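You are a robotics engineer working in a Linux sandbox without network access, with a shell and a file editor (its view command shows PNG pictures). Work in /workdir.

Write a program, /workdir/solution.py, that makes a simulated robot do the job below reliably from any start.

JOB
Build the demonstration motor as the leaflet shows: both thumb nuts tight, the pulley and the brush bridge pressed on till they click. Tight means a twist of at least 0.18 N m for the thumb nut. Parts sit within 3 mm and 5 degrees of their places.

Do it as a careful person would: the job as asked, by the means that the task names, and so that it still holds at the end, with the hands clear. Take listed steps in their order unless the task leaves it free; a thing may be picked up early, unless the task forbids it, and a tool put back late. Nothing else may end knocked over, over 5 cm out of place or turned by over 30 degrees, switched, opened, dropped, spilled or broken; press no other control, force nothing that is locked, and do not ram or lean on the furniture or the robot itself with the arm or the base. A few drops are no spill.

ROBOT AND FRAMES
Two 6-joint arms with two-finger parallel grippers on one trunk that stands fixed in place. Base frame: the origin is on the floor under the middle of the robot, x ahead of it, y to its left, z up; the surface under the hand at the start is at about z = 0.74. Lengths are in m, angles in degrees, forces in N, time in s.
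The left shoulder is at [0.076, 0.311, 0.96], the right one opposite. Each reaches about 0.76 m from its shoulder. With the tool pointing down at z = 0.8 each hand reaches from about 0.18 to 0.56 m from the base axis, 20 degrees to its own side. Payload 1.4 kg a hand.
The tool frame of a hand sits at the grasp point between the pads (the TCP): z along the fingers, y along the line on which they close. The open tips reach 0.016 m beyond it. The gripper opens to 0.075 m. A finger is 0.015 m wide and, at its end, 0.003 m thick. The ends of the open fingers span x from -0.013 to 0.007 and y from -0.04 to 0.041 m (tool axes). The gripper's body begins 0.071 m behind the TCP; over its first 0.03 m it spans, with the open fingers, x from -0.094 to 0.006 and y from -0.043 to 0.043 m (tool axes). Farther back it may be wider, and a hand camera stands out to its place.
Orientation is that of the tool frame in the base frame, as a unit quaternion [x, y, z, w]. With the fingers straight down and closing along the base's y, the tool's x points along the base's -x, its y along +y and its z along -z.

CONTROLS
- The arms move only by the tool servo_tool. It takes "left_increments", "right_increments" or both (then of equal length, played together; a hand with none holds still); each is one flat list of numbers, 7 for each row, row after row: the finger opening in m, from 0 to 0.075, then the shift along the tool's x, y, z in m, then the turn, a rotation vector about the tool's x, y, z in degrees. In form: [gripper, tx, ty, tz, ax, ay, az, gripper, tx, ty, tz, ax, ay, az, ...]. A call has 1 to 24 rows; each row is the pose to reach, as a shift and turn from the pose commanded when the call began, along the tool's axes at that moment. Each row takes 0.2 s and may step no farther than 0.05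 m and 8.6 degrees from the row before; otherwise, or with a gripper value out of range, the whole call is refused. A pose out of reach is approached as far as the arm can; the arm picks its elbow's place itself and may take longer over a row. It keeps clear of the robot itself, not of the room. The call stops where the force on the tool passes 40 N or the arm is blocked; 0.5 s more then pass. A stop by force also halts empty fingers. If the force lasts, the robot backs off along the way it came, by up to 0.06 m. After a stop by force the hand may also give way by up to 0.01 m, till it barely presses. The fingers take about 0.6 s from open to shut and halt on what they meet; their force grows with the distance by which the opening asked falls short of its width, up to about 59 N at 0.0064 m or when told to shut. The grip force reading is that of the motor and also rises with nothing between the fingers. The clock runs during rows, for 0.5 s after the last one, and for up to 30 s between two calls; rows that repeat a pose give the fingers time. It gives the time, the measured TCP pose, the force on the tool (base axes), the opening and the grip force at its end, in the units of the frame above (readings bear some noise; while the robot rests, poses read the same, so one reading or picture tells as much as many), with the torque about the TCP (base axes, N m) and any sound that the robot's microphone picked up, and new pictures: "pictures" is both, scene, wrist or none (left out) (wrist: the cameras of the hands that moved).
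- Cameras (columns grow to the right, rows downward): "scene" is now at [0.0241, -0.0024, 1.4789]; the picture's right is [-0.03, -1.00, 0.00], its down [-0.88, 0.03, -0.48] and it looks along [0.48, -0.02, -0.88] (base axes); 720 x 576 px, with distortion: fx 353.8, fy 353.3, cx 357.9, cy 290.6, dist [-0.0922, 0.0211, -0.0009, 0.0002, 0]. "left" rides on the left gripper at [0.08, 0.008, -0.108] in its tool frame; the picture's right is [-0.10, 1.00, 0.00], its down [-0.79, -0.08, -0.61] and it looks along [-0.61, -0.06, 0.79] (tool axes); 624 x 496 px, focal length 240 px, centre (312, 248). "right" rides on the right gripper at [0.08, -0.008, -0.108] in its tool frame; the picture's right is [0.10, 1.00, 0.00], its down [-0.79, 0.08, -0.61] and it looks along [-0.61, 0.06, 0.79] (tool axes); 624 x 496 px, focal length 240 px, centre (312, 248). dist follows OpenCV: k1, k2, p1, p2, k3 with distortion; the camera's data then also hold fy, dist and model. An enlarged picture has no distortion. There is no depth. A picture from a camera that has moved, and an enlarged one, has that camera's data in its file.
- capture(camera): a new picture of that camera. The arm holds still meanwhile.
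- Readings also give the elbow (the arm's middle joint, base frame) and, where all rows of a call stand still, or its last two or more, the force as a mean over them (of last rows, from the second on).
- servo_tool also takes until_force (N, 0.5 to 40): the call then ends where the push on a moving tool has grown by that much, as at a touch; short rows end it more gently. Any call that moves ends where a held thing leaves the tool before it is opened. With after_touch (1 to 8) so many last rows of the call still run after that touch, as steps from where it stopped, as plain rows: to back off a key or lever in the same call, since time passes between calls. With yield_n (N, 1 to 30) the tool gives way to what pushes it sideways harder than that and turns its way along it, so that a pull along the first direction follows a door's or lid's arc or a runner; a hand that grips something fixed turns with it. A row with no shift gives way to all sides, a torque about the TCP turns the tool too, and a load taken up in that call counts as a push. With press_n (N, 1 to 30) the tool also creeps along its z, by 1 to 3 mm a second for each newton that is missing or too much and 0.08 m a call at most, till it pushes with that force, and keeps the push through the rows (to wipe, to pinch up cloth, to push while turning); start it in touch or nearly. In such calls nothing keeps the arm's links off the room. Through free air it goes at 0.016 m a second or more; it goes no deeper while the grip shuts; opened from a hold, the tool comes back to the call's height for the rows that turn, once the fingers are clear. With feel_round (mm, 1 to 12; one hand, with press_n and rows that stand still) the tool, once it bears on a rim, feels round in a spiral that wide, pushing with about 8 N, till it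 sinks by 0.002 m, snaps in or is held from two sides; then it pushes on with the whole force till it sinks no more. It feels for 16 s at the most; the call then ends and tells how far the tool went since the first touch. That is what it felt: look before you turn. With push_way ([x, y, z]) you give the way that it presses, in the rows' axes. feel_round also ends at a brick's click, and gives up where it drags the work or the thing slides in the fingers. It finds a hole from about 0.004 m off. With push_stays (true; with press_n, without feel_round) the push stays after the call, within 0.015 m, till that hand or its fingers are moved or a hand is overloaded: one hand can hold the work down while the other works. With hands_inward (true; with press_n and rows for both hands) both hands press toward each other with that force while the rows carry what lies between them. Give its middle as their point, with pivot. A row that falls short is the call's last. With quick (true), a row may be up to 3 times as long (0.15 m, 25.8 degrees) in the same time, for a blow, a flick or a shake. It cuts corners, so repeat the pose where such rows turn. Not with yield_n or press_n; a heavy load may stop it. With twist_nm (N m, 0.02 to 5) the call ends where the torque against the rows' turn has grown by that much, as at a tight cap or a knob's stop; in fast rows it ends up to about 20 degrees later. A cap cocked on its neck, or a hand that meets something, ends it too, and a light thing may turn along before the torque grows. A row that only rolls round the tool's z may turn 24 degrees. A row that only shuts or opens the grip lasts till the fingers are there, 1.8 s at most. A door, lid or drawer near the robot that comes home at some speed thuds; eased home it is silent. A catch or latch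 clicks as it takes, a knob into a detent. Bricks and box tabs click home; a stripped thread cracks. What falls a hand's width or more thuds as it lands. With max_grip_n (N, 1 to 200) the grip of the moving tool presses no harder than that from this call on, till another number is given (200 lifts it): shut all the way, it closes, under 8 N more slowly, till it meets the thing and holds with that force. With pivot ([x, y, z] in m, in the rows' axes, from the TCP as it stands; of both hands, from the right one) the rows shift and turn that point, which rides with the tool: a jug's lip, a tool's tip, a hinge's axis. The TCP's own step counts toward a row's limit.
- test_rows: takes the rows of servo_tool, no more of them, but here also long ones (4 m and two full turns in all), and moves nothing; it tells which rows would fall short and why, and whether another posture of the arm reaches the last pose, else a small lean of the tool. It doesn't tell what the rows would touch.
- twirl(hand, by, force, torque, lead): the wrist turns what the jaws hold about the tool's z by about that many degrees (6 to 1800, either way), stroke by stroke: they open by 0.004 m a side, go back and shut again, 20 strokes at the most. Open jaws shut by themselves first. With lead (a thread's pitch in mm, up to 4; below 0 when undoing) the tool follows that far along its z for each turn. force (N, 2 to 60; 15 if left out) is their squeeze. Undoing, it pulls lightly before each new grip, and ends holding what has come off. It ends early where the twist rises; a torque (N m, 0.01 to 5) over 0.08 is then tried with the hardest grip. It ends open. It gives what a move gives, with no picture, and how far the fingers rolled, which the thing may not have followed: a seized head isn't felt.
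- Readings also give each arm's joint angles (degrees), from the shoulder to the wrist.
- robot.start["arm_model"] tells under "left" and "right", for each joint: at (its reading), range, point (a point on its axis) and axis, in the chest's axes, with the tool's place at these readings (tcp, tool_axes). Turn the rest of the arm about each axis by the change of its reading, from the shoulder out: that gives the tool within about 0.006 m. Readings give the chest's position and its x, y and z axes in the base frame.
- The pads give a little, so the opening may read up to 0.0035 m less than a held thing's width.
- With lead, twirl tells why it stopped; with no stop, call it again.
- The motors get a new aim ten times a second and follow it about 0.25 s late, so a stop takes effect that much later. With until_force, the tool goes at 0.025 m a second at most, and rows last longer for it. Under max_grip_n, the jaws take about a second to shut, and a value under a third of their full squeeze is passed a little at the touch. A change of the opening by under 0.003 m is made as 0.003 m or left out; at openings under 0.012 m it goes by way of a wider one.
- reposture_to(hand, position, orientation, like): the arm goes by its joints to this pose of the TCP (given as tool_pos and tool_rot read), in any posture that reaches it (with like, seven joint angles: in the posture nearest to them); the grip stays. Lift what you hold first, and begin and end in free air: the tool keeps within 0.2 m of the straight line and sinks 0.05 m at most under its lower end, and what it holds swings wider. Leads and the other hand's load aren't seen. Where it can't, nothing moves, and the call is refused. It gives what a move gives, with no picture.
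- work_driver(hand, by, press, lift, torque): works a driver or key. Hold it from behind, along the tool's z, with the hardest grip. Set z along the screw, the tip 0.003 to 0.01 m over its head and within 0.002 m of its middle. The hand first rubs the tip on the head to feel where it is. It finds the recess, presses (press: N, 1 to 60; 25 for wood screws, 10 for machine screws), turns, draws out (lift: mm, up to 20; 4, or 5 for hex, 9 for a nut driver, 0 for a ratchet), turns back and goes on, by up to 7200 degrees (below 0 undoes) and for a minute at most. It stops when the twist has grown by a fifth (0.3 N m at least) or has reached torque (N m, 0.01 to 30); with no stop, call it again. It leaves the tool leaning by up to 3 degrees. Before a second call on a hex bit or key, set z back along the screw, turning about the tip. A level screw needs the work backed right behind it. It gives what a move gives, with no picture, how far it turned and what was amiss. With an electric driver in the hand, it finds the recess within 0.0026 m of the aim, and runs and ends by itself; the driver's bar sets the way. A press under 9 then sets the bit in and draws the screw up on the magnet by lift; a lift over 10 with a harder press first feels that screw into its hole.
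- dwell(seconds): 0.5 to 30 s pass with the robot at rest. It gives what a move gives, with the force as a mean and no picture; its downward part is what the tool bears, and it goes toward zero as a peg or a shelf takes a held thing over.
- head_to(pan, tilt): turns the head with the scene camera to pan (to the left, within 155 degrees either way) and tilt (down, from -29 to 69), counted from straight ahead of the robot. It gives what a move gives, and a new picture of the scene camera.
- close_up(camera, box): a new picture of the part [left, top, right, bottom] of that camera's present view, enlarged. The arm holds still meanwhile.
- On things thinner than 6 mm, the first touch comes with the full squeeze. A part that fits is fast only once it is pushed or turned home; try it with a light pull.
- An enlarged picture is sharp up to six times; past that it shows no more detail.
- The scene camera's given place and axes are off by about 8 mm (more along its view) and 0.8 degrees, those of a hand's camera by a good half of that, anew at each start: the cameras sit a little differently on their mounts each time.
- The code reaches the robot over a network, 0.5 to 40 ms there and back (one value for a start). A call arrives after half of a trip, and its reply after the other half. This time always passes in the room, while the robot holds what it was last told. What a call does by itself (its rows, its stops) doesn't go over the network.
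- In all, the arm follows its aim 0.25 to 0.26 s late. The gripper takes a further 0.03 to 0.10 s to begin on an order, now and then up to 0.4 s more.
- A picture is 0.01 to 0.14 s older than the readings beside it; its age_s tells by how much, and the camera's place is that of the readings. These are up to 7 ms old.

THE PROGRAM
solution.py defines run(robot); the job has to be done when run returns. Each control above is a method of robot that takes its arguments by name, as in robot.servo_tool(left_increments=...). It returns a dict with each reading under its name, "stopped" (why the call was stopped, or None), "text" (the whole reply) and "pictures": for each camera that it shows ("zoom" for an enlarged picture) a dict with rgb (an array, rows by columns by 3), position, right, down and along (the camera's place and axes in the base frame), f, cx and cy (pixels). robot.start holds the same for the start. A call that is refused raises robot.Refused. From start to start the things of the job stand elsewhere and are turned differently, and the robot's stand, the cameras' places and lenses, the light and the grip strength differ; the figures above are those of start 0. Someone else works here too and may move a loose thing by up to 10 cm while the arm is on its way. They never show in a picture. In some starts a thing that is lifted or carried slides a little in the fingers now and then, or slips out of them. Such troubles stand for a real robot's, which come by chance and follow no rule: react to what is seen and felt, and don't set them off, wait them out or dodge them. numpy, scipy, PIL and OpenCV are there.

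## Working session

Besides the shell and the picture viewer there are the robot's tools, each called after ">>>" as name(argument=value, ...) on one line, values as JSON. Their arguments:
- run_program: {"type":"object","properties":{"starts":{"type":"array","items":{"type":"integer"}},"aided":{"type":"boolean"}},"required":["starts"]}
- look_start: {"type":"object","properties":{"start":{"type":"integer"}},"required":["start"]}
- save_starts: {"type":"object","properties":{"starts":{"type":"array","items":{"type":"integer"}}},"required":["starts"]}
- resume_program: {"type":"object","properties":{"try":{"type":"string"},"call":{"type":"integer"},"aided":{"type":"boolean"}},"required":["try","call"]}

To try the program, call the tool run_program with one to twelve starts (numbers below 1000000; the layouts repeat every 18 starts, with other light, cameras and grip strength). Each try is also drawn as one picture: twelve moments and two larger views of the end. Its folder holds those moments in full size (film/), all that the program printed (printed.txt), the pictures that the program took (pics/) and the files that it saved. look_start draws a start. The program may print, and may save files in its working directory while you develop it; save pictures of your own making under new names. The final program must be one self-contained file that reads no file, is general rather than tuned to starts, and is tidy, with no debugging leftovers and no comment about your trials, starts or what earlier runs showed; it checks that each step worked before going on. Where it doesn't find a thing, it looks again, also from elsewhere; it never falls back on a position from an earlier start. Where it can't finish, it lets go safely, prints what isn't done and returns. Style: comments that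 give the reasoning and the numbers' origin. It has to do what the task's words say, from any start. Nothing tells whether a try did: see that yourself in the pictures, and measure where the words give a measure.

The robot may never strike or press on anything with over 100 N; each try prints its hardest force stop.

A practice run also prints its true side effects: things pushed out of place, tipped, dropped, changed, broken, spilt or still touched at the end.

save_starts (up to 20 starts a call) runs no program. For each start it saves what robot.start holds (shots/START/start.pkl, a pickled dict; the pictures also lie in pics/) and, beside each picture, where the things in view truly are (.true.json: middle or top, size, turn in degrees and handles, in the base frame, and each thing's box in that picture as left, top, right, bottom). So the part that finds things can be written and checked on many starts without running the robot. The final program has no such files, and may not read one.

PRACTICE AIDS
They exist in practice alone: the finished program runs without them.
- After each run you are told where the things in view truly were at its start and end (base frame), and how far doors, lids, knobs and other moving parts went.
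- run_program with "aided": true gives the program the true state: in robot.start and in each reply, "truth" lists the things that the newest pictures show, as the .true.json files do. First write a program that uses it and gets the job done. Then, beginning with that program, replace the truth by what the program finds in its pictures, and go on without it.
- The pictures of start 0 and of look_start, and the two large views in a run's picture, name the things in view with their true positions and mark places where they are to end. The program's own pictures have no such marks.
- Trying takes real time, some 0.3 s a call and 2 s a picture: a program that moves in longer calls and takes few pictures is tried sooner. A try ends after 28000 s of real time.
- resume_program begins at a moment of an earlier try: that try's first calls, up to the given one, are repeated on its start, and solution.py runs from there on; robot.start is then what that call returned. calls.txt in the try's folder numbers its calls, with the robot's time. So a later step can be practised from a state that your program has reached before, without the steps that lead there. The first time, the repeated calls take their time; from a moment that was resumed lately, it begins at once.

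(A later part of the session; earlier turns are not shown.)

```bash
cd /workdir; cat src/g_cell.py src/h_grasp.py
```

```text
# ---------------------------------------------------------------- looking and getting about

def fit_fingers(arm, views, guess):
    """The hand's pose in its camera's frame. The camera may sit a centimetre off on its mount, which is
    more than a finger's width, so the fit starts from other guesses too until one is good."""
    best, prior = Fit(guess), (inv(MOUNT[arm.hand]), (0.004, 0.004, 0.004, 0.6, 0.6, 0.6))
    for shift in sorted(itertools.product((0, -0.006, 0.006), repeat=3), key=np.linalg.norm):
        if best.support < 0.82:
            start = shifted(prior[0], shift) if any(shift) else guess
            best = max(best, fit(arm.shape(camera=False), start, views, reach=0.005, prior=prior), key=lambda f: f.support)
    return best


class Cell:
    """The robot at its table: what it knows of the things there, and how its arms get round them."""

    def __init__(self, robot):
        self.robot, self.world = robot, World()
        self.arms = [Arm(robot, hand) for hand in SIDE]
        self.scene, self.levelled, self.white = None, np.eye(4), None
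        self.trying, self.shunned = None, []            # the grip in use, and those that brought trouble

    # ---- free space

    def room(self, arm, T, opening=None, but=(), load=True, far=0.03):
        """The least gap (m) that the hand and its load would keep at this pose."""
        mine = [(arm.shape(opening), T)] + ([(arm.load.kind.shape, T @ arm.grasp)] if arm.load and load else [])
        return min(self.world.room(body, but, far) for body in mine)

    def route(self, arm, goal):
        """A way by the joints that keeps 15 mm off everything, or as much as its ends do; if there
        is none, one that keeps a third of that."""
        def room(q):
            return self.room(arm, arm.pose_at(q), far=0.016)

        def raised(q, height):
            return arm.joints_for(shifted(arm.pose_at(q), height * way_out(arm.pose_at(q))))

        def clear(q, share):
            T = arm.pose_at(q)
            wanted = min(0.015, *(r + 0.1 * gap(T, E)[0] for E, r in ends))
            return arm.leeway(T, q) > least and room(q) >= min(wanted, share * wanted)
        ends = [(arm.pose_at(q), min(0.015, room(q) - 0.001)) for q in (arm.q, goal)]
        least = min(0, *(arm.leeway(arm.pose_at(q), q) for q in (arm.q, goal))) - 0.5
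        rng, up = np.random.default_rng(0), np.array([0, -1, 0, 0.6, 0, 0])
        routes = [[]] + [[arm.q + a * up, goal + b * up] for a, b in ((0, 8), (8, 0), (8, 8), (16, 16), (28, 28))]
        routes += [[raised(arm.q, h), raised(arm.q, h) + a * up, raised(goal, h) + a * up, raised(goal, h)] for h in (0.02, 0.05) for a in (0, 12)]
        routes += [[q + rng.uniform(0, 30) * up + rng.normal(0, 10, 6) for q in (arm.q, goal)] for _ in range(40)]
        for share, via in itertools.product((1, 0.33), [via for via in routes if np.isfinite(via).all()]):
            stops = [arm.q, *np.clip(np.reshape(via, (-1, 6)), Q_LOW + 1, Q_HIGH - 1), goal]
            path = [q for a, b in zip(stops, stops[1:]) for q in arm.swing(a, b)]
            if all(clear(q, share) and clear((p + q) / 2, share) for p, q in zip([arm.q] + path, path)):
                return path
        raise Trouble('no free way for the %s arm' % arm.hand)

    def travel(self, arm, goal):
        """Goes to a pose or to joint angles, round whatever is in the way."""
        q = arm.joints_for(goal) if goal.ndim == 2 else goal
        if slack(q) < -3:
            raise Trouble('out of the %s arm\'s reach' % arm.hand)
        if arm.unsure:
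            arm.restate()
        if np.abs(q - arm.q).max() > 1.5:
            arm.bias = BIAS
            arm.follow(self.route(arm, q))
            arm.restate()

    def park(self, *arms):
        """Draws the arms up and a little outward, where they hide nothing from the scene camera."""
        for arm in arms or self.arms:
            self.travel(arm, np.array([30.0 * SIDE[arm.hand], -15, 95, 82, 90, 0]))

    # ---- the scene camera

    def zoom(self, P, half):
        """The scene camera's picture, enlarged to half (m) round a point."""
        X = apply(inv(self.levelled @ camera_of(self.scene)), P)
        x, f = X[:2] / X[2], self.scene['f']
        u, w = (self.scene['cx'], self.scene['cy']) + f * x * (1 + self.scene['dist'][0] * x @ x), f * half / X[2]
        box = np.clip([*(u - w), *(u + w)], 0, self.scene['rgb'].shape[1::-1] * 2).astype(int).tolist()
        picture = self.robot.close_up(camera='scene', box=box)['pictures']['zoom']
        return View(picture, self.levelled @ camera_of(picture), self.white)

    def overview(self):
        return top_view([self.zoom((0.41, y, PLATE), 0.33) for y in (0.22, -0.3)])

    def first_look(self):
        """Finds the base and levels the scene camera by it, then finds all that stays in place."""
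        world = self.world
        self.park()
        self.scene = self.robot.head_to(pan=0, tilt=60)['pictures']['scene']
        top = self.overview()
        top.white = self.white = rough_white(top)
        world.find_table(top)
        world.find_leaflet(top)
        found = world.find(world.base, top)
        if found.support < 0.45:
            raise Trouble('the base is not to be seen')
        view = self.zoom(found.T[:3, 3], 0.15)
        T = fit(BASE.shape, found.T, [view], reach=0.008).T
        self.levelled, self.white = levelling(T, view.eye) @ self.levelled, plate_white(view, T)
        world.base.T = levelling(T, view.eye) @ T
        top = self.overview()
        world.find_table(top)
        world.find_leaflet(top)
        world.find_boards(top)
        for arm in self.arms:
            arm.walls = world.walls
        for part in world.parts:
            self.spot(part, top)

    def spot(self, part, top):
        """Searches the top view for a part, and fits it in an enlarged picture."""
        world, part.T = self.world, None
        found = world.find(part, top)
        if found.T is not None:
            middle = apply(found.T, part.kind.middle)
            view = self.zoom(middle, 0.11)
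            found = world.refine(part, found.T, view)
            if found.support < 0.87 or not lies_flat(part.kind, found.T):
                found = max(found, world.near(part, view, middle, 0.012), key=lambda f: f.support)
            if found.support > FAIR_FIT:
                world.put(part, found.T)
        return found.support

    def locate_base(self, top=None):
        """Fits the base afresh in the scene camera's picture, and searches for it if it has gone."""
        world, found = self.world, Fit(None)
        for wide in (False, True):
            if wide:
                mounted = [p for p in world.parts if p.on_base is not None]
                for part in mounted:
                    part.T = None
                before, world.base.T = world.base.T, None
                guess = world.find(world.base, top or self.overview()).T
                world.move_base(before if guess is None else guess)
            view = self.zoom(world.base.T[:3, 3], 0.17)
            for reach in (0.005, 0.015):
                T = world.base.T
                found = max(found, fit(BASE.shape, T, [view], world.bodies([world.base]), reach, (T, (0.02, 0.02, 0.0005, 0.2, 0.2, 10))),
                            key=lambda f: f.support)
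            log('base', '%.2f' % found.support, six(inv(world.base.T) @ found.T))
            if found.support > 0.7 or wide and found.support > 0.5:
                return world.move_base(found.T)
        raise Trouble('the base is not to be seen')

    def look_again(self):
        """Checks that the base and the loose parts are where they were, and searches for the rest."""
        world = self.world
        self.park()
        top = self.overview()
        self.locate_base(top)
        loose = [part for part in world.parts if part.on_base is None and not part.held]
        for part in loose:
            if part.T is not None:
                found = world.refine(part, part.T, top)
                if found.support < 0.55 or apart(part.kind, found.T, part.T) > 0.005:
                    log('gone', part.kind.name, '%.2f' % found.support)
                    part.T = None
        for part in loose:
            if part.T is None:
                log('spot', part.kind.name, '%.2f' % self.spot(part, top))

    # ---- the hand cameras

    def viewpoint(self, arm, P, distance, yaw, tilt, roll=0.0):
        """The tool pose from which the hand's camera sees a point a little above its fingers."""
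        T = rot('z', yaw) @ DOWN @ rot('y', tilt) @ rot('x', roll)
        camera = T @ arm.mount
        return shifted(T, P - distance * unit(camera[:3, 2] - 0.33 * camera[:3, 1]) - camera[:3, 3])

    def calibrate(self, arm, count=5):
        """Looks at the base from several postures, as unlike as may be, to learn the arm's errors."""
        base, rng = self.world.base.T, np.random.default_rng(0)
        postures = []
        for _ in range(600):
            T = self.viewpoint(arm, base[:3, 3], rng.uniform(0.22, 0.3), -SIDE[arm.hand] * 35 + rng.uniform(-130, 130),
                               rng.uniform(-30, 40), rng.uniform(-30, 30))
            if arm.reaches(T, 6) and len(postures) < 50 and self.room(arm, T, far=0.05) > 0.045:
                postures.append(arm.joints_for(T))
        chosen = [min(postures, key=lambda q: abs(q[4] - 90) + abs(q[5]))]
        while len(chosen) < count:
            chosen.append(max(postures, key=lambda q: min(np.linalg.norm((q - c) * (1, 1, 1, 1, 1.5, 0.6)) for c in chosen)))
        sightings, finger_views, fingers = [], [], Fit(inv(MOUNT[arm.hand]))
        for q in chosen[:1] + sorted(chosen[1:], key=lambda q: q[5]):
            self.travel(arm, q)
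            view = arm.look(base[:3, 3], 0.15)
            others = self.world.bodies([self.world.base]) + [(arm.shape(camera=False), arm.T)]
            best = Fit(None)
            # The wrist may be off by 6 degrees either way, so the fit starts from a ring of guesses.
            for a in np.vstack([(0, 0), circle(3.3, 6), circle(6.5, 12)]):
                guess = view.T @ small_pose(np.r_[0, 0, 0, a, 0]) @ inv(view.T) @ base
                best = max(best, fit(BASE.shape, guess, [view], others, 0.012), key=lambda f: f.support)
                if best.support > GOOD_FIT:
                    break
            if best.support > 0.7:
                sightings.append((arm.q, inv(view.T) @ best.T, base))
                arm.white = plate_white(view, best.T)
            if len(finger_views) < 3 or fingers.support < GOOD_FIT:
                finger_views.append(View(arm.look(apply(arm.T, (0, 0, -0.005)), 0.05).picture, np.eye(4)))
                fingers = fit_fingers(arm, finger_views[-3:], fingers.T)
            miss = arm.calibrate(sightings, fingers.T if fingers.support > FAIR_FIT else None)
            log('cal', arm.hand, q.round(), '%.2f %.2f' % (best.support, fingers.support), arm.errors.round(1), np.abs(miss).max().round(1))
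        if len(sightings) < 3:
            raise Trouble('the %s hand\'s camera doesn\'t find the base' % arm.hand)

    def sweep(self, part):
        """Looks for a part that the scene camera doesn't show with the hand cameras, from beyond."""
        world = self.world
        for arm in self.arms if part.kind in (POST, BAR, NUT) else self.arms[::-1]:
            self.park(*(other for other in self.arms if other is not arm))
            for x, y in ((0.48, 0.3), (0.48, 0.05), (0.3, 0.05), (0.3, 0.3), (0.4, 0.45), (0.6, 0.25), (0.6, 0.05)):
                P = np.array([x, y * SIDE[arm.hand], TABLE])
                poses = [self.viewpoint(arm, P, 0.27, yaw, tilt) for tilt in (15, 0, -15, -30) for yaw in range(-120, 121, 30)]
                poses = [T for T in poses if arm.reaches(T, 5) and self.room(arm, T) > 0.025]
                if poses:
                    self.travel(arm, max(poses, key=lambda T: -(T @ arm.mount)[2, 2]))
                    view, world.extra = arm.look(P, 0.19, arm.white), [(arm.shape(camera=False), arm.T)]
                    found, world.extra = world.find(part, view), []
                    note('sweep', view, [(part.kind.shape, found.T)], part.kind.name, '%.2f' % found.support)
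                    if found.support > 0.68:
                        return world.put(part, found.T)
        raise Trouble('the %s is nowhere to be seen' % part.kind.name)


# ---------------------------------------------------------------- choosing grips

class Hold:
    """A way to grip a part: the tool's pose in the part's frame, the width between the pads, and
    a cost for how insecure it is."""

    def __init__(self, G, width, cost, lean):
        self.G, self.width, self.cost, self.lean = G, width, cost, lean


def make_holds(*faces, leans=range(-165, 181, 15)):
    """faces: (closing axis, width, heights of the pads' middle, cost), in mm. The fingers come from
    every side in steps of 15 degrees, and may stop a little short to keep their tips off the table."""
    return [Hold(pose((0, 0, z * MM)) @ rot('z', 90 * (axis == 'x')) @ DOWN @ rot('y', lean) @ pose(-PADS - (0, 0, short * MM)),
                 width * MM, cost + 0.02 * short ** 2, lean)
            for axis, width, heights, cost in faces for z in heights for lean in leans for short in (0, 2, 4, 6)]


MAGNET_HOLDS = make_holds(('x', 50, (52, 35), 0), ('y', 20, (52, 35), 0))
HOLDS = {POST: make_holds(('y', 52, (38, 27), 0), ('x', 18, (38, 27), 0.2)),
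         # To turn a flat part by a quarter, the hand leans about 45 degrees at both ends and just clears the table.
         NUT: make_holds(('y', 25.6, (11,), 0)) + make_holds(('y', 25.6, (7,), 0.3), leans=(-142, -135, -128, 128, 135, 142, 180)),
         BAR: make_holds(('y', 52, (8,), 0.2), ('x', 18, (8,), 0)) + make_holds(('y', 52, (9,), 0.3), leans=(-49, -41, 41, 49)),
         PULLEY: make_holds(('y', 34, (7.5,), 0)) + make_holds(('y', 34, (9.5,), 0.1), leans=(-48, -45, -38, 38)),
         ARMATURE: make_holds(('y', 44.4, (12,), 0)),
         RED: MAGNET_HOLDS, BLUE: MAGNET_HOLDS,
         BRIDGE: make_holds(('y', 52, (72, 62), 0), ('y', 52, (40,), 0.2), ('x', 16, (73,), 0.5))}


def turns(kind):
    """The turns after which a part does its job as before. None may go in upside down: even the
    pulley, whose faces look alike, catches only with the one that it lay on toward the collar."""
    return np.array([rot('z', a) for a in range(0, 360, 15 if kind.round else 180)])


def aligned(kind, T, like):
    """Of the poses that look like T, the nearest to another."""
    T = min((T @ S for S in twins(kind)), key=lambda S: gap(S, like)[1] if not kind.round else -S[:3, 2] @ like[:3, 2])
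    return pose(T[:3, 3], level(like[:3, 2], T[:3, 2]) @ like[:3, :3]) if kind.round else T


def squared(kind, T):
    """A round part's pose, turned about its axis till its y is level."""
    across = np.cross(UP, T[:3, 2])
    if not kind.round or np.linalg.norm(across) < 0.05:
        return T
    return pose(T[:3, 3], np.array([np.cross(unit(across), T[:3, 2]), unit(across), T[:3, 2]]).T)


def way_out(G):
    """Upward, as nearly as the open fingers can leave a thing."""
    return unit(UP - G[2, 1] * G[:3, 1])


def awkward(spare):
    """The cost of working with only so many degrees to spare."""
    return 2 * (1 - np.minimum(spare, 20) / 20) ** 2


NUT_TOOL = pose((0, 0, 0.021)) @ DOWN       # fingertips 5 mm over the bar: on a nut's head, high or low


def in_stroke(arm, T, tool=NUT_TOOL):
    """Which yaws, clockwise by steps of 15 degrees, a hand can take on a nut at this pose or at many."""
    poses = T[..., None, :, :] @ np.array([rot('z', yaw) @ tool for yaw in range(0, -360, -15)])
    return np.minimum(arm.spare(poses), arm.spare(shifted(poses, 0.03 * UP))) > 4


def stroke_cost(arm, T):
    """The cost of turning a nut there: far out, the wrist's stroke shrinks from 210 degrees to 45."""
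    run = longest = 0
    for fine in np.tile(in_stroke(arm, T), 2).T:
        run = (run + 1) * fine
        longest = np.maximum(longest, np.minimum(run, 15))
    return np.where(longest >= 4, 3.5 * ((15 - longest) / 11) ** 2, 8)


class Grip:
    """A hold at a place: the tool's pose there, how wide the fingers may open, and a cost."""

    def __init__(self, hold, T, opening, cost):
        self.hold, self.T, self.opening, self.cost = hold, T, opening, cost


class Site:
    """Tells at what cost an arm can take or let go of a part at one pose, for each of its holds.
    The cost grows as the hand leans (by the weight upright), as its joints near their limits and
    as it comes close to other things. way: the shift that it must be able to make with the part."""

    def __init__(self, cell, arm, part, T, way=0.05 * UP, upright=1.5, holds=None):
        self.cell, self.arm, self.part, self.T, self.way = cell, arm, part, squared(part.kind, T), way
        self.holds = holds or HOLDS[part.kind]
        P = self.poses = (self.T @ turns(part.kind))[None] @ np.array([hold.G for hold in self.holds])[:, None]
        ground = cell.world.ground(apply(self.T, [part.kind.middle]), plate=False)[0]
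        floor = min(ground, apply(self.T, part.kind.shape.corners)[:, 2].min()) + 0.0012
        fine = (P[..., 2, 2] < -0.25) & (np.abs(P[..., 2, 1]) < 0.75)
        fine[fine] = (P[fine][:, 2, :3] @ make_hand(15).corners.T).min(1) + P[fine][:, 2, 3] > floor
        P, self.bounds = P[fine], np.full(fine.shape, np.inf)
        spare = np.minimum(arm.spare(P), arm.spare(shifted(P, way)))
        cost = awkward(spare) + upright * (1 + P[:, 2, 2] + 2 * P[:, 2, 1] ** 2)
        self.bounds[fine] = np.where(spare > 3, cost, np.inf)
        self.costs, self.grips = self.bounds.min(1), {}         # as if nothing were in the way, till checked

    def grip(self, h):
        """The best grip with hold number h, or None."""
        if h not in self.grips:
            best = None
            for i in np.argsort(self.bounds[h]):
                if self.bounds[h, i] < (best.cost - 0.05 if best else np.inf):
                    found = self.rate(self.holds[h], self.poses[h, i], self.bounds[h, i])
                    best = found if found and (best is None or found.cost < best.cost) else best
            self.grips[h], self.costs[h] = best, best.cost if best else np.inf
        return self.grips[h]

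    def rate(self, hold, G, cost=0.0):
        best = None
        cost += 1.2 * sum(d < 0.03 and a < 25 for d, a in (gap(G, T) for T in self.cell.shunned))
        for play in (0.016, 0.008):
            opening = min(OPEN, hold.width + play)
            hand = self.arm.shape(opening)
            room = clearance((hand, G), (self.part.kind.shape, self.T), 0.004) + 0.005
            for shift in [out * way_out(G) for out in (0, 0.015, 0.03, 0.05)] + [self.way]:
                if room > 0.002:
                    room = min(room, self.cell.world.room((hand, shifted(G, shift)), [self.part], 0.008, 0.007))
            rated = cost + 3 * (1 - min(room, 0.008) / 0.008) ** 2 + 40 * (0.016 - play)
            if room > 0.002 and (best is None or rated < best.cost):
                best = Grip(hold, G, opening, rated)
            if room >= 0.007 or room < -0.003:
                break
        return best


def cheapest_chain(sites, ends, limit):
    """The cheapest chain of moves for a part from the first pose to one that may be the last.
    sites[a][i] is arm a's Site at pose i, and ends[i] the cost of ending there. A move costs 1
    and its two grips. Grips are checked against the surroundings only once a chain counts on them.
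    Returns the cost and the moves, each (site, grip, site, grip), or None beyond the limit."""
    insecure = np.array([hold.cost for hold in sites[0][0].holds], np.float32)
    costs = np.array([[site.costs for site in row] for row in sites], np.float32)
    moves = np.stack([(costs + costs[:, i:i + 1] + insecure).min(2) for i in range(len(ends))], 1) + 1
    for _ in range(1500):
        step, ahead = moves.min(0) + np.diag(np.full(len(ends), np.inf)), [np.array(ends, float)]
        for _ in range(4):
            ahead.append(np.minimum(ahead[0], (step + ahead[-1]).min(1)))
        total = ahead.pop()[0]
        if total >= limit:
            return None
        chain, i, checked = [], 0, True
        while not chain or ahead and (step[i] + ahead[-1]).min() < ends[i]:
            j = (step[i] + ahead.pop()).argmin()
            a = moves[:, i, j].argmin()
            h = (costs[a, i] + costs[a, j] + insecure).argmin()
            for k in (i, j):
                if h not in sites[a][k].grips or costs[a, k, h] != np.float32(sites[a][k].costs[h]):
                    sites[a][k].grip(h)
                    checked &= sites[a][k].costs[h] < costs[a, k, h] + 0.15
                    costs[a, k, h] = sites[a][k].costs[h]
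                    moves[a, k] = moves[a, :, k] = (costs[a] + costs[a, k] + insecure).min(1) + 1
            chain.append((sites[a][i], sites[a][i].grips[h], sites[a][j], sites[a][j].grips[h]))
            i = j
            if not checked:
                break
        if checked:
            return total, chain
```

```bash
cd /workdir; cat src/i_job.py
```

```text
# ---------------------------------------------------------------- taking parts up and setting them down

class Seat:
    """A part's place on the base (mm). It comes in against the direction out: entry is how far
    from its place it first meets the base, and clear how far it is free of everything."""

    def __init__(self, name, kind, place, entry, clear, R=np.eye(4), out=UP):
        self.name, self.kind, self.T = name, kind, pose(np.array(place) * MM) @ R
        self.entry, self.clear, self.out = entry * MM, clear * MM, np.array(out, float)


ALONG = rot('y', 90)
ENDS = (('commutator', -POST_X), ('pulley', POST_X))
BAR_TOP = POST_TOP + 12
# In the leaflet's order.
SEATS = ([Seat('post at the %s end' % end, POST, (x, 0, 0), STUD_TOP, 96) for end, x in ENDS]
         + [Seat('armature', ARMATURE, (0, 0, AXIS_Z), 6.6, 48, ALONG)]
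         + [Seat('bar at the %s end' % end, BAR, (x, 0, POST_TOP), STUD_TOP - POST_TOP, 44) for end, x in ENDS]
         + [Seat('thumb nut at the %s end' % end, NUT, (x, ROD_Y, BAR_TOP), STUD_TOP - BAR_TOP, 34) for end, x in ENDS]
         + [Seat('pulley', PULLEY, (86.2, 0, AXIS_Z), 13.3, 38, ALONG, (1, 0, 0)),
            Seat('red magnet', RED, (POCKET_X, -POCKET_Y, 0), POCKET_TOP, 92),
            Seat('blue magnet', BLUE, (POCKET_X, POCKET_Y, 0), POCKET_TOP, 92),
            Seat('brush bridge', BRIDGE, (PIN_X, 0, 0), PIN_TOP, 98)])
# How a part may rest on the table between two grips: first as it is wanted, then on the way there.
RESTS = {POST: (np.eye(4), ALONG), BAR: (np.eye(4), ALONG), NUT: (np.eye(4), ALONG), PULLEY: (ALONG, np.eye(4)), ARMATURE: (ALONG,),
         RED: (np.eye(4), rot('x', 90)), BLUE: (np.eye(4), rot('x', 90)), BRIDGE: (np.eye(4), ALONG)}


class Handler(Cell):
    """Takes parts up, sees how they lie in the hand and sets them down."""

    def __init__(self, robot):
        super().__init__(robot)
        self.reserved = []                              # poses that the base is still to pass through

    # ---- planning

    def spots(self, arms, part, count):
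        """Level places, on the table or a board, with room round them and in these arms' easy reach."""
        world, radius = self.world, part.kind.radius
        P = np.array([(x, y, TABLE) for x in np.arange(0.2, 0.54, 0.02) for y in np.arange(-0.6, 0.6, 0.02)])
        P = P[world.on_table(P, radius + 0.015)]
        rim = np.c_[circle(min(radius, 0.045) + 0.008, 12), np.zeros(12)]
        under = np.array([world.ground(P + d) for d in rim])
        P[:, 2] = under[0]
        P = P[(np.ptp(under, axis=0) == 0) & (under[0] < PLATE)]
        room = np.full(len(P), 0.2)
        for shape, T in world.bodies([part]) + [(BASE.shape, T) for T in self.reserved]:
            room = np.minimum(room, -depth_in(shape, apply(inv(T), P + 0.01 * UP)) - radius)
        reach = np.max([np.hypot(P[:, 0] - 0.06, P[:, 1] - 0.3 * SIDE[arm.hand]) for arm in arms], axis=0)
        merit = np.minimum(room, 0.06) - 8 * (reach - 0.37) ** 2 - 0.03 * np.linalg.norm(P - part.middle, axis=1)
        chosen = []
        for i in np.argsort(-merit):
            if room[i] > 0.012 and reach[i] < 0.55 and len(chosen) < count and all(np.linalg.norm(P[i] - c) > 0.07 for c in chosen):
                chosen.append(P[i])
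        return chosen

    def rests(self, part, spots):
        """Poses in which a part can rest at these spots, each with the rank of its attitude."""
        kind, found = part.kind, []
        for P in spots:
            for rank, R in enumerate(RESTS[kind]):
                upright = R[2, 2] > 0.9
                for yaw in range(0, 1 if upright and kind.round else 180 if upright else 360, 30):
                    T = rot('z', yaw) @ R @ pose(-kind.middle)
                    found.append((shifted(T, P - UP * apply(T, kind.shape.P)[:, 2].min()), rank))
        return found

    def seat_site(self, arm, part, seat):
        base = self.world.base.T
        site = Site(self, arm, part, base @ seat.T, base[:3, :3] @ seat.out * seat.clear, 1.5 if part.kind is PULLEY else 6)
        if part.kind is NUT:                            # only a hand that stands in line with the stud can turn it
            site.bounds += np.array([[np.inf if hold.lean else stroke_cost(arm, base @ seat.T)] for hold in site.holds])
            site.costs = site.bounds.min(1)
        return site

    def nearer_arm(self, part):
        return self.arms[int(part.middle[1] < 0)]

    def plan(self, part, seat=None, regrips=True):
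        """The cheapest chain of moves that brings a part to its seat or, with none, out of the way."""
        near, both, best = [self.nearer_arm(part)], self.arms, None
        # The search widens by stages: straight there, by way of other grips, and with a change of hands.
        stages = [(both, []), (near, [(near, 2)]), (both, [(both[:1], 3), (both[1:], 3), (both, 3)])]
        for arms, places in stages[0 if seat else 1:3 if regrips else 1]:
            rests = self.rests(part, [P for reaching, count in places for P in self.spots(reaching, part, count)])
            sites = [[Site(self, a, part, T) for T in [part.T] + [T for T, _ in rests]] + ([self.seat_site(a, part, seat)] if seat else [])
                     for a in arms]
            ends = [np.inf] * (len(rests) + 1) + [0] if seat else [np.inf] + [2.5 * rank for _, rank in rests]
            best = cheapest_chain(sites, ends, best[0] - 0.3 if best else 20) or best
            if best and best[0] < (3.3 if not rests else 9):
                break
        return best

    # ---- doing

    def sight(self, arm, part):
        """Fits a part in the hand camera's picture. Returns its pose, or None, and how much lower the
        table seems to this arm: at full stretch the hand is up to a centimetre higher than reckoned."""
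        kind, world = part.kind, self.world
        picture, hand = arm.look(part.middle, kind.radius + 0.025).picture, arm.shape(camera=False)
        found, drop = Fit(None, -1), 0.0
        for wide, higher in itertools.product((False, True), (0.002, 0.009)):
            if found.support < (0.87 if higher < 0.005 and not lies_flat(kind, part.T if found.T is None else found.T) else GOOD_FIT):
                view = View(picture, shifted(arm.T, higher * UP) @ arm.mount, arm.white)
                world.extra = [(hand, shifted(arm.T, higher * UP))]
                if part.on_base is not None:
                    new = fit(kind.shape, part.T, [view], world.bodies([part]), 0.008 if wide else 0.004)
                else:
                    new = world.near(part, view, part.middle, 0.015) if wide else world.refine(part, part.T, view)
                if new.support > found.support:
                    found, drop, best = new, higher, view
        world.extra = []
        note('sight', best, [(kind.shape, found.T)], kind.name, '%.2f' % found.support, drop, six(found.T @ inv(aligned(kind, part.T, found.T)))[3:], ((apply(found.T, kind.middle) - part.middle) / MM).round(1))
        if found.support < FAIR_FIT:
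            return None, drop
        sunk = 0.0 if part.on_base is not None else np.clip(world.rested(kind, found.T, found.T[:3, 3] + 9 * UP)[2, 3] - found.T[2, 3], -0.005, 0.008)
        return shifted(found.T, sunk * UP), drop + sunk

    def pick(self, arm, part, grip):
        """Grips a part and lifts it. Returns False if a close look calls for a new plan."""
        kind, hold, world, self.trying = part.kind, grip.hold, self.world, grip.T
        self.park(*(other for other in self.arms if other is not arm))
        if abs(arm.opening - grip.opening) > 0.002:
            arm.grip(grip.opening)
        self.travel(arm, shifted(grip.T, 0.05 * way_out(grip.T)))
        T, drop = self.sight(arm, part)
        if T is None:
            part.T = part.on_base = None
            raise Trouble('the %s is not where it was' % kind.name)
        like = grip.T @ inv(hold.G)
        world.put(part, T)
        moved, T = apart(kind, T, like), part.T
        options = squared(kind, T) @ turns(kind) if kind.round and abs(T[2, 2]) < 0.9 else [aligned(kind, T, like)]
        G = min((S @ hold.G for S in options), key=lambda S: gap(S, grip.T)[1])
        upended = kind.flips and T[:3, 2] @ like[:3, 2] < 0
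        if upended or gap(G, grip.T)[1] > 12 or moved > 0.018 or not arm.reaches(G, -2) or \
                moved > 0.01 and not Site(self, arm, part, T, holds=[hold]).rate(hold, G):
            log('REPLAN', kind.name, round(moved / MM, 1), round(gap(G, grip.T)[1], 1), upended)
            return False
        tips = apply(G, arm.shape().corners)
        lift = max(0.0, (world.ground(tips, plate=False) + 0.0015 - tips[:, 2]).max())
        G, aim = shifted(G, -drop * UP), shifted(G, (lift - drop) * UP)
        arm.approach(aim, way_out(G), 0.028, 0.018, 0.009, 0)
        if 0.002 < gap(arm.T, aim)[0] and (arm.T - aim)[2, 3] > 0.0015:
            arm.move(shifted(aim, -0.0005 * UP))
        if gap(arm.T, aim)[0] > 0.005:
            raise Trouble('the fingers met something beside the %s' % kind.name)
        width = arm.grip(0.0)
        log('pick', arm.hand, kind.name, 'lean', hold.lean, 'w %.1f/%.1f' % (width / MM, hold.width / MM), six(inv(G) @ arm.T), 'drop %.1f' % (drop / MM), arm.force)
        part.on_base = None
        if abs(width - hold.width) > 0.004:
            part.T = None
            raise Trouble('the fingers missed the %s' % kind.name)
        # Closing centres the part and squares it to the pads.
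        closed = inv(arm.T) @ G
        middle = apply(closed, PADS)
        arm.grasp = pose(middle * (1, 0, 1), level(closed[:3, 1], (0, 1, 0))) @ pose(-middle) @ closed @ inv(hold.G)
        arm.load, arm.hold, arm.bias, part.held = part, hold, BIAS, True
        self.lift(arm, self.way_off(part), grip.opening)
        self.inspect(arm, 0.003)
        return True

    def lift(self, arm, way, opening=None):
        """Draws the load away by a shift. On the base it first aims only 30 mm ahead, which pulls with
        15 N at most: too little to raise the base by a part that has jammed."""
        part, start = arm.load, arm.T
        if self.world.ground(part.middle[None]) == PLATE:
            arm.move(shifted(start, 0.03 * unit(way)), 0.04)
            if gap(arm.T, start)[0] < 0.01:
                self.release(arm, opening or min(OPEN, arm.width + 0.012))
                part.on_base = inv(self.world.base.T) @ part.T
                raise Trouble('the %s is stuck' % part.kind.name)
        arm.move(shifted(start, way))

    def way_off(self, part):
        """The shift that lifts a part, or takes it off the rods, the pins or the shaft that it hangs on."""
        base = self.world.base.T
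        for seat in SEATS:
            off = apply(inv(base), part.middle) - apply(seat.T, seat.kind.middle)
            along = off @ seat.out
            if seat.kind is part.kind and np.linalg.norm(off - along * seat.out) < 0.006 and -0.005 < along < seat.entry + 0.003:
                return base[:3, :3] @ seat.out * (seat.clear - along)
        return 0.05 * UP

    def inspect(self, arm, spread=0.001):
        """Measures how the load lies in the fingers: within about spread (m) of how it was taken to
        lie, unless the picture clearly says that it has slid or pivoted."""
        kind = arm.load.kind
        if arm.width < arm.hold.width - 0.006:
            arm.lose_load()
            raise Trouble('the %s slipped out of the fingers' % kind.name)
        picture = arm.look(apply(arm.T @ arm.grasp, kind.middle), kind.radius + 0.012).picture
        view = View(picture, arm.mount, arm.white)
        others = [(arm.shape(camera=False), np.eye(4))] + [(shape, inv(arm.T) @ T) for shape, T in self.world.bodies()]

        def tried(guess, reach, spread):
            return fit(kind.shape, guess, [view], others, reach, (guess, (spread, 0.0005, spread, 1.5, 2000 * spread, 1.5)))
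        found = tried(arm.grasp, 0.003, spread)
        enough = found.support + 0.08
        for slid, pivoted in itertools.product((0, 0.005, 0.01), (0, 10, -10, 22, -22)):
            if found.support < 0.76:
                new = tried(pose(PADS - slid * arm.T[2, :3] * (1, 0, 1)) @ rot('y', pivoted) @ pose(-PADS) @ arm.grasp, 0.005, 0.003)
                found = new if new.support > max(enough, found.support) else found
        note('held', view, [(kind.shape, found.T)] + others, kind.name, '%.2f' % found.support, found.count, six(pose(apply(found.T, kind.middle) - apply(arm.grasp, kind.middle), (found.T @ inv(arm.grasp))[:3, :3])))
        if found.support > 0.5:
            arm.grasp = found.T
        elif found.count > 0.1 * len(kind.shape.P):
            raise Trouble('the %s doesn\'t lie in the fingers as it should' % kind.name)

    def release(self, arm, opening):
        """Opens the fingers on a part that rests, and draws them off it."""
        part = arm.load
        arm.follow([arm.q], bear=0)
        part.T, part.held, arm.load, arm.bias = arm.T @ arm.grasp, False, None, BIAS
        part.top = part.T[:3, 2]
        arm.grip(opening)
        self.rise(arm)

    def rise(self, arm, height=0.045):
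        start = arm.T
        for shift in (height * way_out(start), 0.5 * height * way_out(start), -height * start[:3, 2]):
            if arm.reaches(shifted(start, shift), min(-2, arm.spare(start) - 1)):
                arm.move(shifted(start, shift))
                if gap(arm.T, start)[0] < 0.5 * np.linalg.norm(shift):
                    raise Trouble('the %s hand doesn\'t come free' % arm.hand)
                return

    def set_down(self, arm, grip):
        part, T, self.trying = arm.load, grip.T @ inv(grip.hold.G), grip.T
        self.travel(arm, shifted(T, 0.03 * UP) @ inv(arm.grasp))
        self.inspect(arm)
        G, stalled = T @ inv(arm.grasp), 0
        arm.approach(G, UP, 0.016, 0.006)
        for _ in range(9):                              # down till the table holds it back, also against 4 N
            height = (arm.T - G)[2, 3]
            arm.move(shifted(G, (height - 0.005) * UP), push=-2 * stalled * UP, bear=0.7)
            stalled = stalled + 1 if height - (arm.T - G)[2, 3] < 0.0025 else 0
            if stalled == 2:
                break
        log('down', six(pose(-T[:3, 3]) @ arm.T @ arm.grasp @ inv(T) @ pose(T[:3, 3])), arm.force)
        self.release(arm, grip.opening)
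        part.T = T

    def shift(self, move):
        """Carries a part from one rest to another."""
        here, take, _, leave = move
        if self.pick(here.arm, here.part, take):
            self.set_down(here.arm, leave)

    def put_aside(self, part):
        for _ in range(4):
            before, plan = part.middle, self.plan(part)
            if plan is None:
                raise Trouble('the %s is in the way and can\'t be gripped' % part.kind.name)
            log('ASIDE', part.kind.name, '%.1f' % plan[0], len(plan[1]))
            self.shift(plan[1][0])
            if np.linalg.norm(part.middle - before) > 0.02:
                return

    def put_back(self, arm):
        """Sets the load down in any way that it can rest, as it now lies in the fingers. If their
        tips reach below it, they touch first and it sinks the last millimetres by itself."""
        part = arm.load
        part.T, held = arm.T @ arm.grasp, [Hold(inv(arm.grasp), arm.hold.width, 0, 0)]
        rests = self.rests(part, self.spots([arm], part, 4))
        for above in (0, 0.003, 0.008):
            grips = [Site(self, arm, part, shifted(T, above * UP), 0.03 * UP, holds=held).grip(0) for T, _ in rests]
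            if any(grips):
                return self.set_down(arm, min(filter(None, grips), key=lambda grip: grip.cost))
        raise Trouble('there is no place to set the %s down' % part.kind.name)
```

```bash
cd /workdir; cat src/j_base.py src/k_insert.py
```

```text
# ---------------------------------------------------------------- bringing the base within reach

def working_poses():
    """For each step but the nuts, the hand on whose side its part lies, and tool poses (in the base's
    frame) of which it needs one."""
    def tool(x, y, z, yaws, tilts=(-15, 0, 15), rolls=(0,)):
        return [pose(np.array([x, y, z]) * MM) @ rot('x', roll) @ rot('z', yaw) @ DOWN @ rot('y', tilt)
                for yaw in yaws for tilt in tilts for roll in rolls]
    steps = [('left', tool(x, 0, 135, (0, 180))) for _, x in ENDS]
    steps += [('right', tool(POCKET_X, y, 135, (90, 270))) for y in (-POCKET_Y, POCKET_Y)]
    steps += [('right', tool(POCKET_X, 0, 110, (0, 180))), ('right', tool(PIN_X, 0, 165, (0, 180)))]
    steps += [('right', tool(130, 0, 58, (0,), (0, 15), (-30, 0, 30)) + tool(135, 0, 55, (180,), (-40, -52), (-30, 0, 30)))]
    return [(hand, np.array(poses)) for hand, poses in steps]


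class Mover(Handler):
    """The base often stands beyond where a hand can work on it from above, so it is drawn nearer."""

    def effort(self, B):
        """How awkward the job is for each of these poses of the base, in the costs of a Site.
        Passing a part to the other hand costs 1.5, and a step that no hand can do costs 8."""
        def cost(arm, poses):
            spare = arm.spare(B[:, None] @ poses).max(1)
            return np.where(spare > 3, awkward(spare), 8)
        steps = [[cost(arm, poses) + 1.5 * (arm.hand != hand) for arm in self.arms] for hand, poses in working_poses()]
        steps += [[stroke_cost(arm, B @ seat.T) + 1.5 * (arm.hand != 'left') for arm in self.arms] for seat in SEATS if seat.kind is NUT]
        return np.min(steps, axis=1).sum(0)

    def base_goal(self):
        """The handiest pose to which the base can slide straight, and the parts that lie in that way."""
        world, now = self.world, self.world.base.T
        goals = np.array([now] + [pose((x, y, PLATE)) @ rot('z', yaw_of(now) + a) for x in np.arange(0.28, 0.47, 0.015)
                                  for y in np.arange(-0.15, 0.151, 0.015) for a in range(-30, 31, 10)])
        ends = np.array([shifted(B, 0.006 * unit(now[:3, 3] - B[:3, 3] + (1e-6, 0, 0))) for B in goals])     # a slide ends that short
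        merit = -np.maximum(self.effort(goals), self.effort(ends)) - [0.7 + 6 * d + 0.02 * a for d, a in (gap(now, B) for B in goals)]
        merit[0] = -self.effort(now[None])[0]
        rim = np.array([(x, y, -15) for x in np.linspace(-125, 125, 26) for y in (-65, 65)]
                       + [(x, y, -15) for x in (-125, 125) for y in np.linspace(-65, 65, 14)]) * MM
        fixed = world.boards + [b for b in (world.leaflet,) if b]
        loose = [part for part in world.parts if part.T is not None and part.on_base is None]

        def margin(B):
            P = apply(B, rim)
            return min([0.01] + [-depth_in(shape, apply(inv(T), P)).max() for shape, T in fixed])

        def in_the_way(part, way):
            P = np.vstack([apply(inv(B) @ part.T, part.kind.shape.corners) for B in way])
            return (np.abs(P[:, :2]) - BASE.high[:2]).max(1).min() < 0.012
        best, least = (merit[0], [now], [part for part in loose if in_the_way(part, [now])]), min(0.008, margin(now) - 0.001)
        for i in np.argsort(-merit):
            if merit[i] <= best[0]:
                break
            way = [blend(now, goals[i], t) for t in np.linspace(0, 1, 9)]
            if world.on_table(apply(goals[i], rim), -0.01).all() and all(margin(B) >= least for B in way[::-1]):
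                blockers = [part for part in loose if in_the_way(part, way)]
                best = max(best, (merit[i] - 0.6 * len(set(blockers) - set(best[2])), way, blockers), key=lambda b: b[0])
        log('GOAL', six(now).round(), six(best[1][-1]).round(), 'effort %.1f -> %.1f' % (-merit[0], self.effort(best[1][-1][None])[0]), [p.kind.name for p in best[2]])
        return best[1:]

    def base_grip(self, goal):
        """A hand and its pose in the base's frame, with a fingertip down in each pocket."""
        now, options = self.world.base.T, []
        for arm, yaw, tilt in itertools.product(self.arms, (0, 180), range(-35, 31, 5)):
            G = pose((POCKET_X * MM, 0, 0.0035 + 0.006 * abs(math.sin(math.radians(tilt))))) @ rot('z', yaw) @ DOWN @ rot('y', tilt) @ pose((0, 0, -0.016))
            spare = min(arm.spare(shifted(now @ G, 0.07 * UP)), *(arm.spare(blend(now, goal, t) @ G) for t in (0, 0.5, 1)))
            if spare > 2:
                room = min(self.room(arm, shifted(B @ G, 0.012 * UP), 0.066, [self.world.base] * (B is goal), far=0.004) for B in (now, goal))
                options.append((min(spare, 20) - 0.4 * abs(tilt + 5) + 5000 * room, room, arm, G))
        options = [option for option in options if option[1] > 0.0005]
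        if not options:
            raise Trouble('no hand can grip the base')
        return max(options, key=lambda option: option[0])[2:]

    def drag(self, goal):
        """Slides the base by its pockets' walls. It takes about 9 N, or 5 N with half its weight
        lifted, which so soft an arm gives only by aiming far ahead."""
        world, start = self.world, self.world.base.T
        arm, G = self.base_grip(goal)
        self.park(*(other for other in self.arms if other is not arm))
        arm.grip(0.066)
        self.travel(arm, shifted(start @ G, 0.07 * UP))
        seen = self.base_seen(arm, start[:3, 3])
        arm.approach(seen @ G, UP, 0.035, 0.024, 0.015, 0.007, 0)
        if gap(arm.T, seen @ G)[0] > 0.005 or abs(arm.grip(0.0) - 0.0505) > 0.004:
            raise Trouble('the fingers missed the base\'s pockets')
        pads, across = apply(inv(start) @ arm.T, PADS), start[:3, 1] @ arm.T[:3, 1]
        G, force, span = inv(start) @ arm.T, 5.0, 0.09          # span: the lever of the friction under it

        def base():
            y = arm.T[:3, 1] * across
            turned = rot('z', math.degrees(math.atan2(-y[0], y[1])))
            return shifted(turned, (apply(arm.T, PADS) - apply(turned, pads)) * (1, 1, 0) + PLATE * UP)

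        def twist(A, B):
            return np.r_[(B - A)[:2, 3], span * math.radians(wrap(yaw_of(B) - yaw_of(A)))]
        whole = twist(start, goal)
        for _ in range(30):
            now = base()
            left = np.linalg.norm(twist(now, goal))
            log('drag', (twist(now, goal) / MM).round(), force, six(inv(now @ G) @ arm.T).round(1), arm.force)
            if left < 0.005:
                break
            aim = blend(start, goal, min(1.0, (twist(start, now) @ whole / np.linalg.norm(whole) + 0.025) / np.linalg.norm(whole)))
            step = twist(now, aim)
            way = unit(step)
            arm.move(aim @ G, 0.04, push=np.r_[force * way[:2], 6, 0, 0, force * span * way[2]])
            share = twist(now, base()) @ way / np.linalg.norm(step)
            force = round(min(11.0, max(1.0, force + np.clip(2 * (0.7 - share), -1.5, 1.0))), 1)
        arm.follow([arm.q] * 2)
        world.move_base(base())
        arm.grip(0.066)
        self.rise(arm, 0.07)
        self.park(arm)
        self.locate_base()

    def fetch_base(self):
        for _ in range(5):
            self.reserved, blockers = self.base_goal()
            if blockers:
                self.put_aside(blockers[0])
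            elif len(self.reserved) > 1:
                self.drag(self.reserved[-1])
            else:
                break
        self.reserved = []

    def base_seen(self, arm, P):
        """The base's pose as this arm's camera tells it, from a picture round a point."""
        world, view = self.world, arm.look(P, 0.12)
        others = world.bodies([world.base]) + [(arm.shape(camera=False), arm.T)]
        others += [(arm.load.kind.shape, arm.T @ arm.grasp)] if arm.load else []
        found = Fit(None, -1)
        for reach in (0.004, 0.008, 0.016):
            if found.support < 0.72:
                prior = world.base.T, (reach, reach, 0.002, 0.6, 0.6, 500 * reach)
                found = max(found, fit(BASE.shape, world.base.T, [view], others, reach, prior), key=lambda f: f.support)
        note('base', view, [(BASE.shape, found.T)] + others, '%.2f' % found.support, found.count, six(inv(world.base.T) @ found.T))
        if found.support < 0.55:
            raise Trouble('the base is not where it was')
        if gap(found.T, world.base.T)[0] > 0.003 or gap(found.T, world.base.T)[1] > 1.5:
            world.move_base(found.T)
        return found.T


# ---------------------------------------------------------------- putting a part in its seat

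class Insertion:
    """Brings the part in a hand along its line into its seat. Each look measures the part and the
    base with the same camera, so the arm's own errors drop out, all but a millimetre or two."""

    # What to do each time that the part sticks: wiggle it, look again, or set it on anew so many mm aside.
    REMEDIES = ('wiggle', 'look', 'wiggle', (1.3, 0), (-1.3, 0), (0, 1.3), (0, -1.3), 'wiggle', (2.4, 0), (-2.4, 0), (0, 2.4), (0, -2.4))

    def __init__(self, cell, arm, seat, place):
        self.cell, self.arm, self.seat, self.place = cell, arm, seat, place     # place: the seat, turned as suits the grip
        self.aside = np.zeros(3)
        self.aim(cell.world.base.T)

    def aim(self, base):
        self.base, self.G, self.out = base, base @ self.place @ inv(self.arm.grasp), base[:3, :3] @ self.seat.out
        self.nose = apply(inv(self.G) @ base, self.seat.T[:3, 3])       # what enters first, in the tool's frame

    def look(self):
        self.cell.inspect(self.arm)
        self.aim(self.cell.base_seen(self.arm, apply(self.cell.world.base.T, self.seat.T[:3, 3])))

    def left(self):
        return (apply(self.arm.T, self.nose) - apply(self.G, self.nose)) @ self.out

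    def beside(self):
        return self.arm.steer(self.G, self.nose, self.out)[0]

    def at(self, left):
        return shifted(self.G, left * self.out + self.aside)

    def state(self):
        return np.r_[(apply(self.arm.T, self.nose) - apply(self.G, self.nose)) @ self.cell.world.base.T[:3, :3] / MM, np.degrees(rotvec(self.arm.T @ inv(self.G))) @ self.cell.world.base.T[:3, :3]].round(1)

    def line_up(self):
        """From clear of everything to 3 mm before the first touch."""
        arm, entry, self.aside = self.arm, self.seat.entry, np.zeros(3)
        self.look()
        if not (arm.reaches(self.G, -2) and arm.reaches(self.at(self.left()), -2)):
            raise Trouble('the %s lies badly in the fingers' % self.seat.kind.name)
        arm.move(self.at(self.left() - 0.004), learn=True)
        if self.left() > entry + 0.04:                  # magnets and bridge pass close by the armature
            self.trim(0.001)
        arm.approach(self.G, self.out, *np.arange(self.left() - 0.008, entry + 0.02, -0.016), entry + 0.014, entry + 0.009)
        self.look()
        arm.approach(self.G, self.out, entry + 0.005)
        self.trim(0.0007)
        log('lined', self.state())

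    def trim(self, within):
        for _ in range(3):
            beside, change = self.arm.steer(self.at(0), self.nose, self.out)
            if beside < within and np.abs(change).max() < 0.6:
                break
            self.arm.follow([self.arm.q + 0.8 * change])

    def feed(self, depth, tries=len(REMEDIES), near=0.0):
        """Goes on till no more than depth (m) is left, pushing with about 4 N at most; within near
        (m) of its seat it tries only three remedies. Returns whether it got there."""
        arm, stuck = self.arm, 0
        for _ in range(45):
            before = self.left()
            if before < depth or stuck > (3 if before < near else tries) or self.beside() > 0.007:
                break
            if stuck:
                remedy = self.REMEDIES[stuck - 1]
                if remedy == 'wiggle' and self.seat.kind is PULLEY and before > self.seat.entry - 0.003:
                    remedy = 0, 0                       # no weight holds it to the shaft's end, so it would only stray
                before += self.free(remedy, before)
                stuck = 0 if before - self.left() > 0.0012 else stuck + 1
            else:
                remedy, step = '', min(0.012 if before < self.seat.entry - 0.014 else 0.005, before + 0.003)
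                arm.move(self.at(before - step), 0.03, bear=1.0 - 0.5 * (before < near))
                stuck = int(before - self.left() < 0.45 * step)
                if not stuck and self.left() > self.seat.entry + 0.001:
                    self.trim(0.0008)
            log('  feed', remedy, stuck, self.state(), arm.force)
        return self.left() < max(depth, near)

    def free(self, remedy, left):
        """Tries to free a part that sticks. Returns by how much a new look has changed what is left."""
        arm, change = self.arm, 0.0
        if remedy == 'wiggle':
            arm.wiggle(arm.steer(self.at(0), self.nose, self.out, 0.001)[1], self.nose, self.out, 1.3, 0.15, 2.5)
            return change
        if remedy == 'look':
            self.look()
            change, remedy = self.left() - left, (0, 0)
        # A picture tells least along the camera's line of sight, so that way is tried first.
        first = unit(np.cross(self.G[:3, 1], self.out))
        self.aside = (remedy[0] * first + remedy[1] * np.cross(self.out, first)) * MM
        arm.move(self.at(left + change + 0.0035), 0.03)
        if self.left() > self.seat.entry + 0.0005:
            self.trim(0.0008)
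        arm.move(self.at(left + change - 0.004), 0.015)
        return change

    def back_off(self):
        for pull in (0, 0, 2, 4, 6):
            if self.left() < self.seat.clear - 0.006:
                self.arm.move(self.at(self.seat.clear), 0.04, push=pull * self.out)
        self.arm.follow([self.arm.q])

    def lower(self):
        """Seats a part that only has to rest in its place. The last millimetres it finds by its weight."""
        if self.seat.kind is ARMATURE:                  # 1 mm off along its axis, a collar hangs in the slot's mouth
            seated = self.feed(0.0002) or self.left() < 0.002
        else:
            seated = self.feed(0.0012, near=0.0045)
        if not seated:
            return False
        self.arm.move(self.at(min(self.left(), 0.001) - 0.003), bear=0)
        log('  home', self.state(), self.arm.force)
        return True

    def press(self, most):
        """Pushes harder and harder, up to most (N), till the part clicks home, which takes about 15 N.
        A level push of 14 N would slide the base, so from 12 N on the hand also bears down."""
        arm = self.arm
        for force in range(4, most + 1, 2):
            before = self.left()
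            push = -force * self.out - max(0, 1.2 * (force - 12)) * (1 - self.out[2]) * UP
            stopped = arm.send(arm.commands([arm.joints_for(self.at(before - d)) for d in (0.001, 0.002, 0.002)], push, 1)[0])
            log('  press', force, self.state(), arm.force, arm.clicked)
            if stopped and not arm.load:
                raise Trouble('the %s slipped out of the fingers' % self.seat.name)
            if arm.clicked or stopped or force > 8 and before - self.left() > 0.004:
                break
        arm.follow([arm.q] * 3)


class Wrench:
    """Turns a thumb nut about its stud, stroke by stroke, with the fingers straight down."""

    WIDE = 0.048                                        # 11 mm a side clear of the nut

    def __init__(self, arm, seat, base, tool=NUT_TOOL):
        self.arm, self.seat, self.base, self.tool = arm, seat, base, tool
        # The longest run of yaws in reach, clockwise from above, in which the wrist rolls one way.
        yaws, fine = np.arange(0, -720, -15), np.tile(in_stroke(arm, base @ seat.T, tool), 2)
        runs = [list(yaws[i:i + n]) for n in range(15, 0, -1) for i in range(24) if fine[i:i + n].all()]
        self.yaws = max(runs, key=lambda run: (len(run), min(arm.spare(self.at(yaw)) for yaw in run)), default=[])

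    def at(self, yaw):
        return self.base @ self.seat.T @ rot('z', yaw) @ self.tool

    def yaw(self):
        """The hand's yaw, counted as those of the stroke are."""
        middle = np.mean(self.yaws)
        return middle - wrap(yaw_of(self.at(middle) @ inv(self.arm.T)))

    def turn(self, yaws, push=0.0, **how):
        """Turns through these yaws while it pushes down (N). Returns whether the twist stopped it."""
        arm = self.arm
        commands, _ = arm.commands([arm.joints_for(self.at(yaw)) for yaw in yaws], -push * UP, 0)
        stopped = arm.send(commands + commands[-1:], quick=True, **how)
        log('  turn', round(self.yaw() - yaws[-1], 1), six(inv(self.at(self.yaw())) @ arm.T), arm.force, arm.torque, 'w %.1f' % (arm.width / MM), stopped)
        if stopped and 'torque grew' not in stopped:
            raise Trouble('the %s arm was stopped: %s' % (arm.hand, stopped))
        return bool(stopped)

    def go_back(self):
        self.arm.grip(self.WIDE)
        if self.arm.unsure:
            self.arm.restate()
        self.turn([yaw for yaw in self.yaws[::-1] if yaw > self.yaw() + 5] or self.yaws[:1])

    def take_hold(self, force):
        if abs(self.arm.grip(0.0, force) - 0.025) > 0.003:
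            raise Trouble('the fingers don\'t close on the %s' % self.seat.name)

    def run_down(self):
        """Spins the nut down in a light grip, which slips before it can do harm."""
        for stroke in range(2 + int(2700 / np.ptp(self.yaws))):
            self.take_hold(12)
            stopped = self.turn(self.yaws[1:], 2.0 * (stroke < 2), twist_nm=0.08)
            self.go_back()
            if stopped:
                return

    def draw_tight(self, torque):
        """Turns on in the hardest grip till three readings of the twist average this torque (N m).
        Each step is so short that even a nut that stood fast would get only 0.12 N m more."""
        arm, twists = self.arm, [0, 0, 0]
        self.take_hold(200)
        aim = self.yaw()
        while len(twists) < 45 and aim > self.yaws[-1] and (len(twists) < 15 or max(twists[-6:]) > 0.08):
            aim -= math.degrees(np.clip(torque + 0.12 - max(arm.torque[2], np.mean(twists[-2:])), 0, 0.4) / STIFF[5])
            arm.follow([arm.joints_for(self.at(aim))])
            twists.append(arm.torque[2])
            log('  tight', torque, round(self.yaw() - aim, 2), round(self.yaw() - self.yaws[0], 1), six(inv(self.at(self.yaw())) @ arm.T)[:3], arm.force, arm.torque, 'w %.1f' % (arm.width / MM))
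            if np.mean(twists[-3:]) > torque and min(twists[-3:]) > torque - 0.05:
                return True
        return False
```

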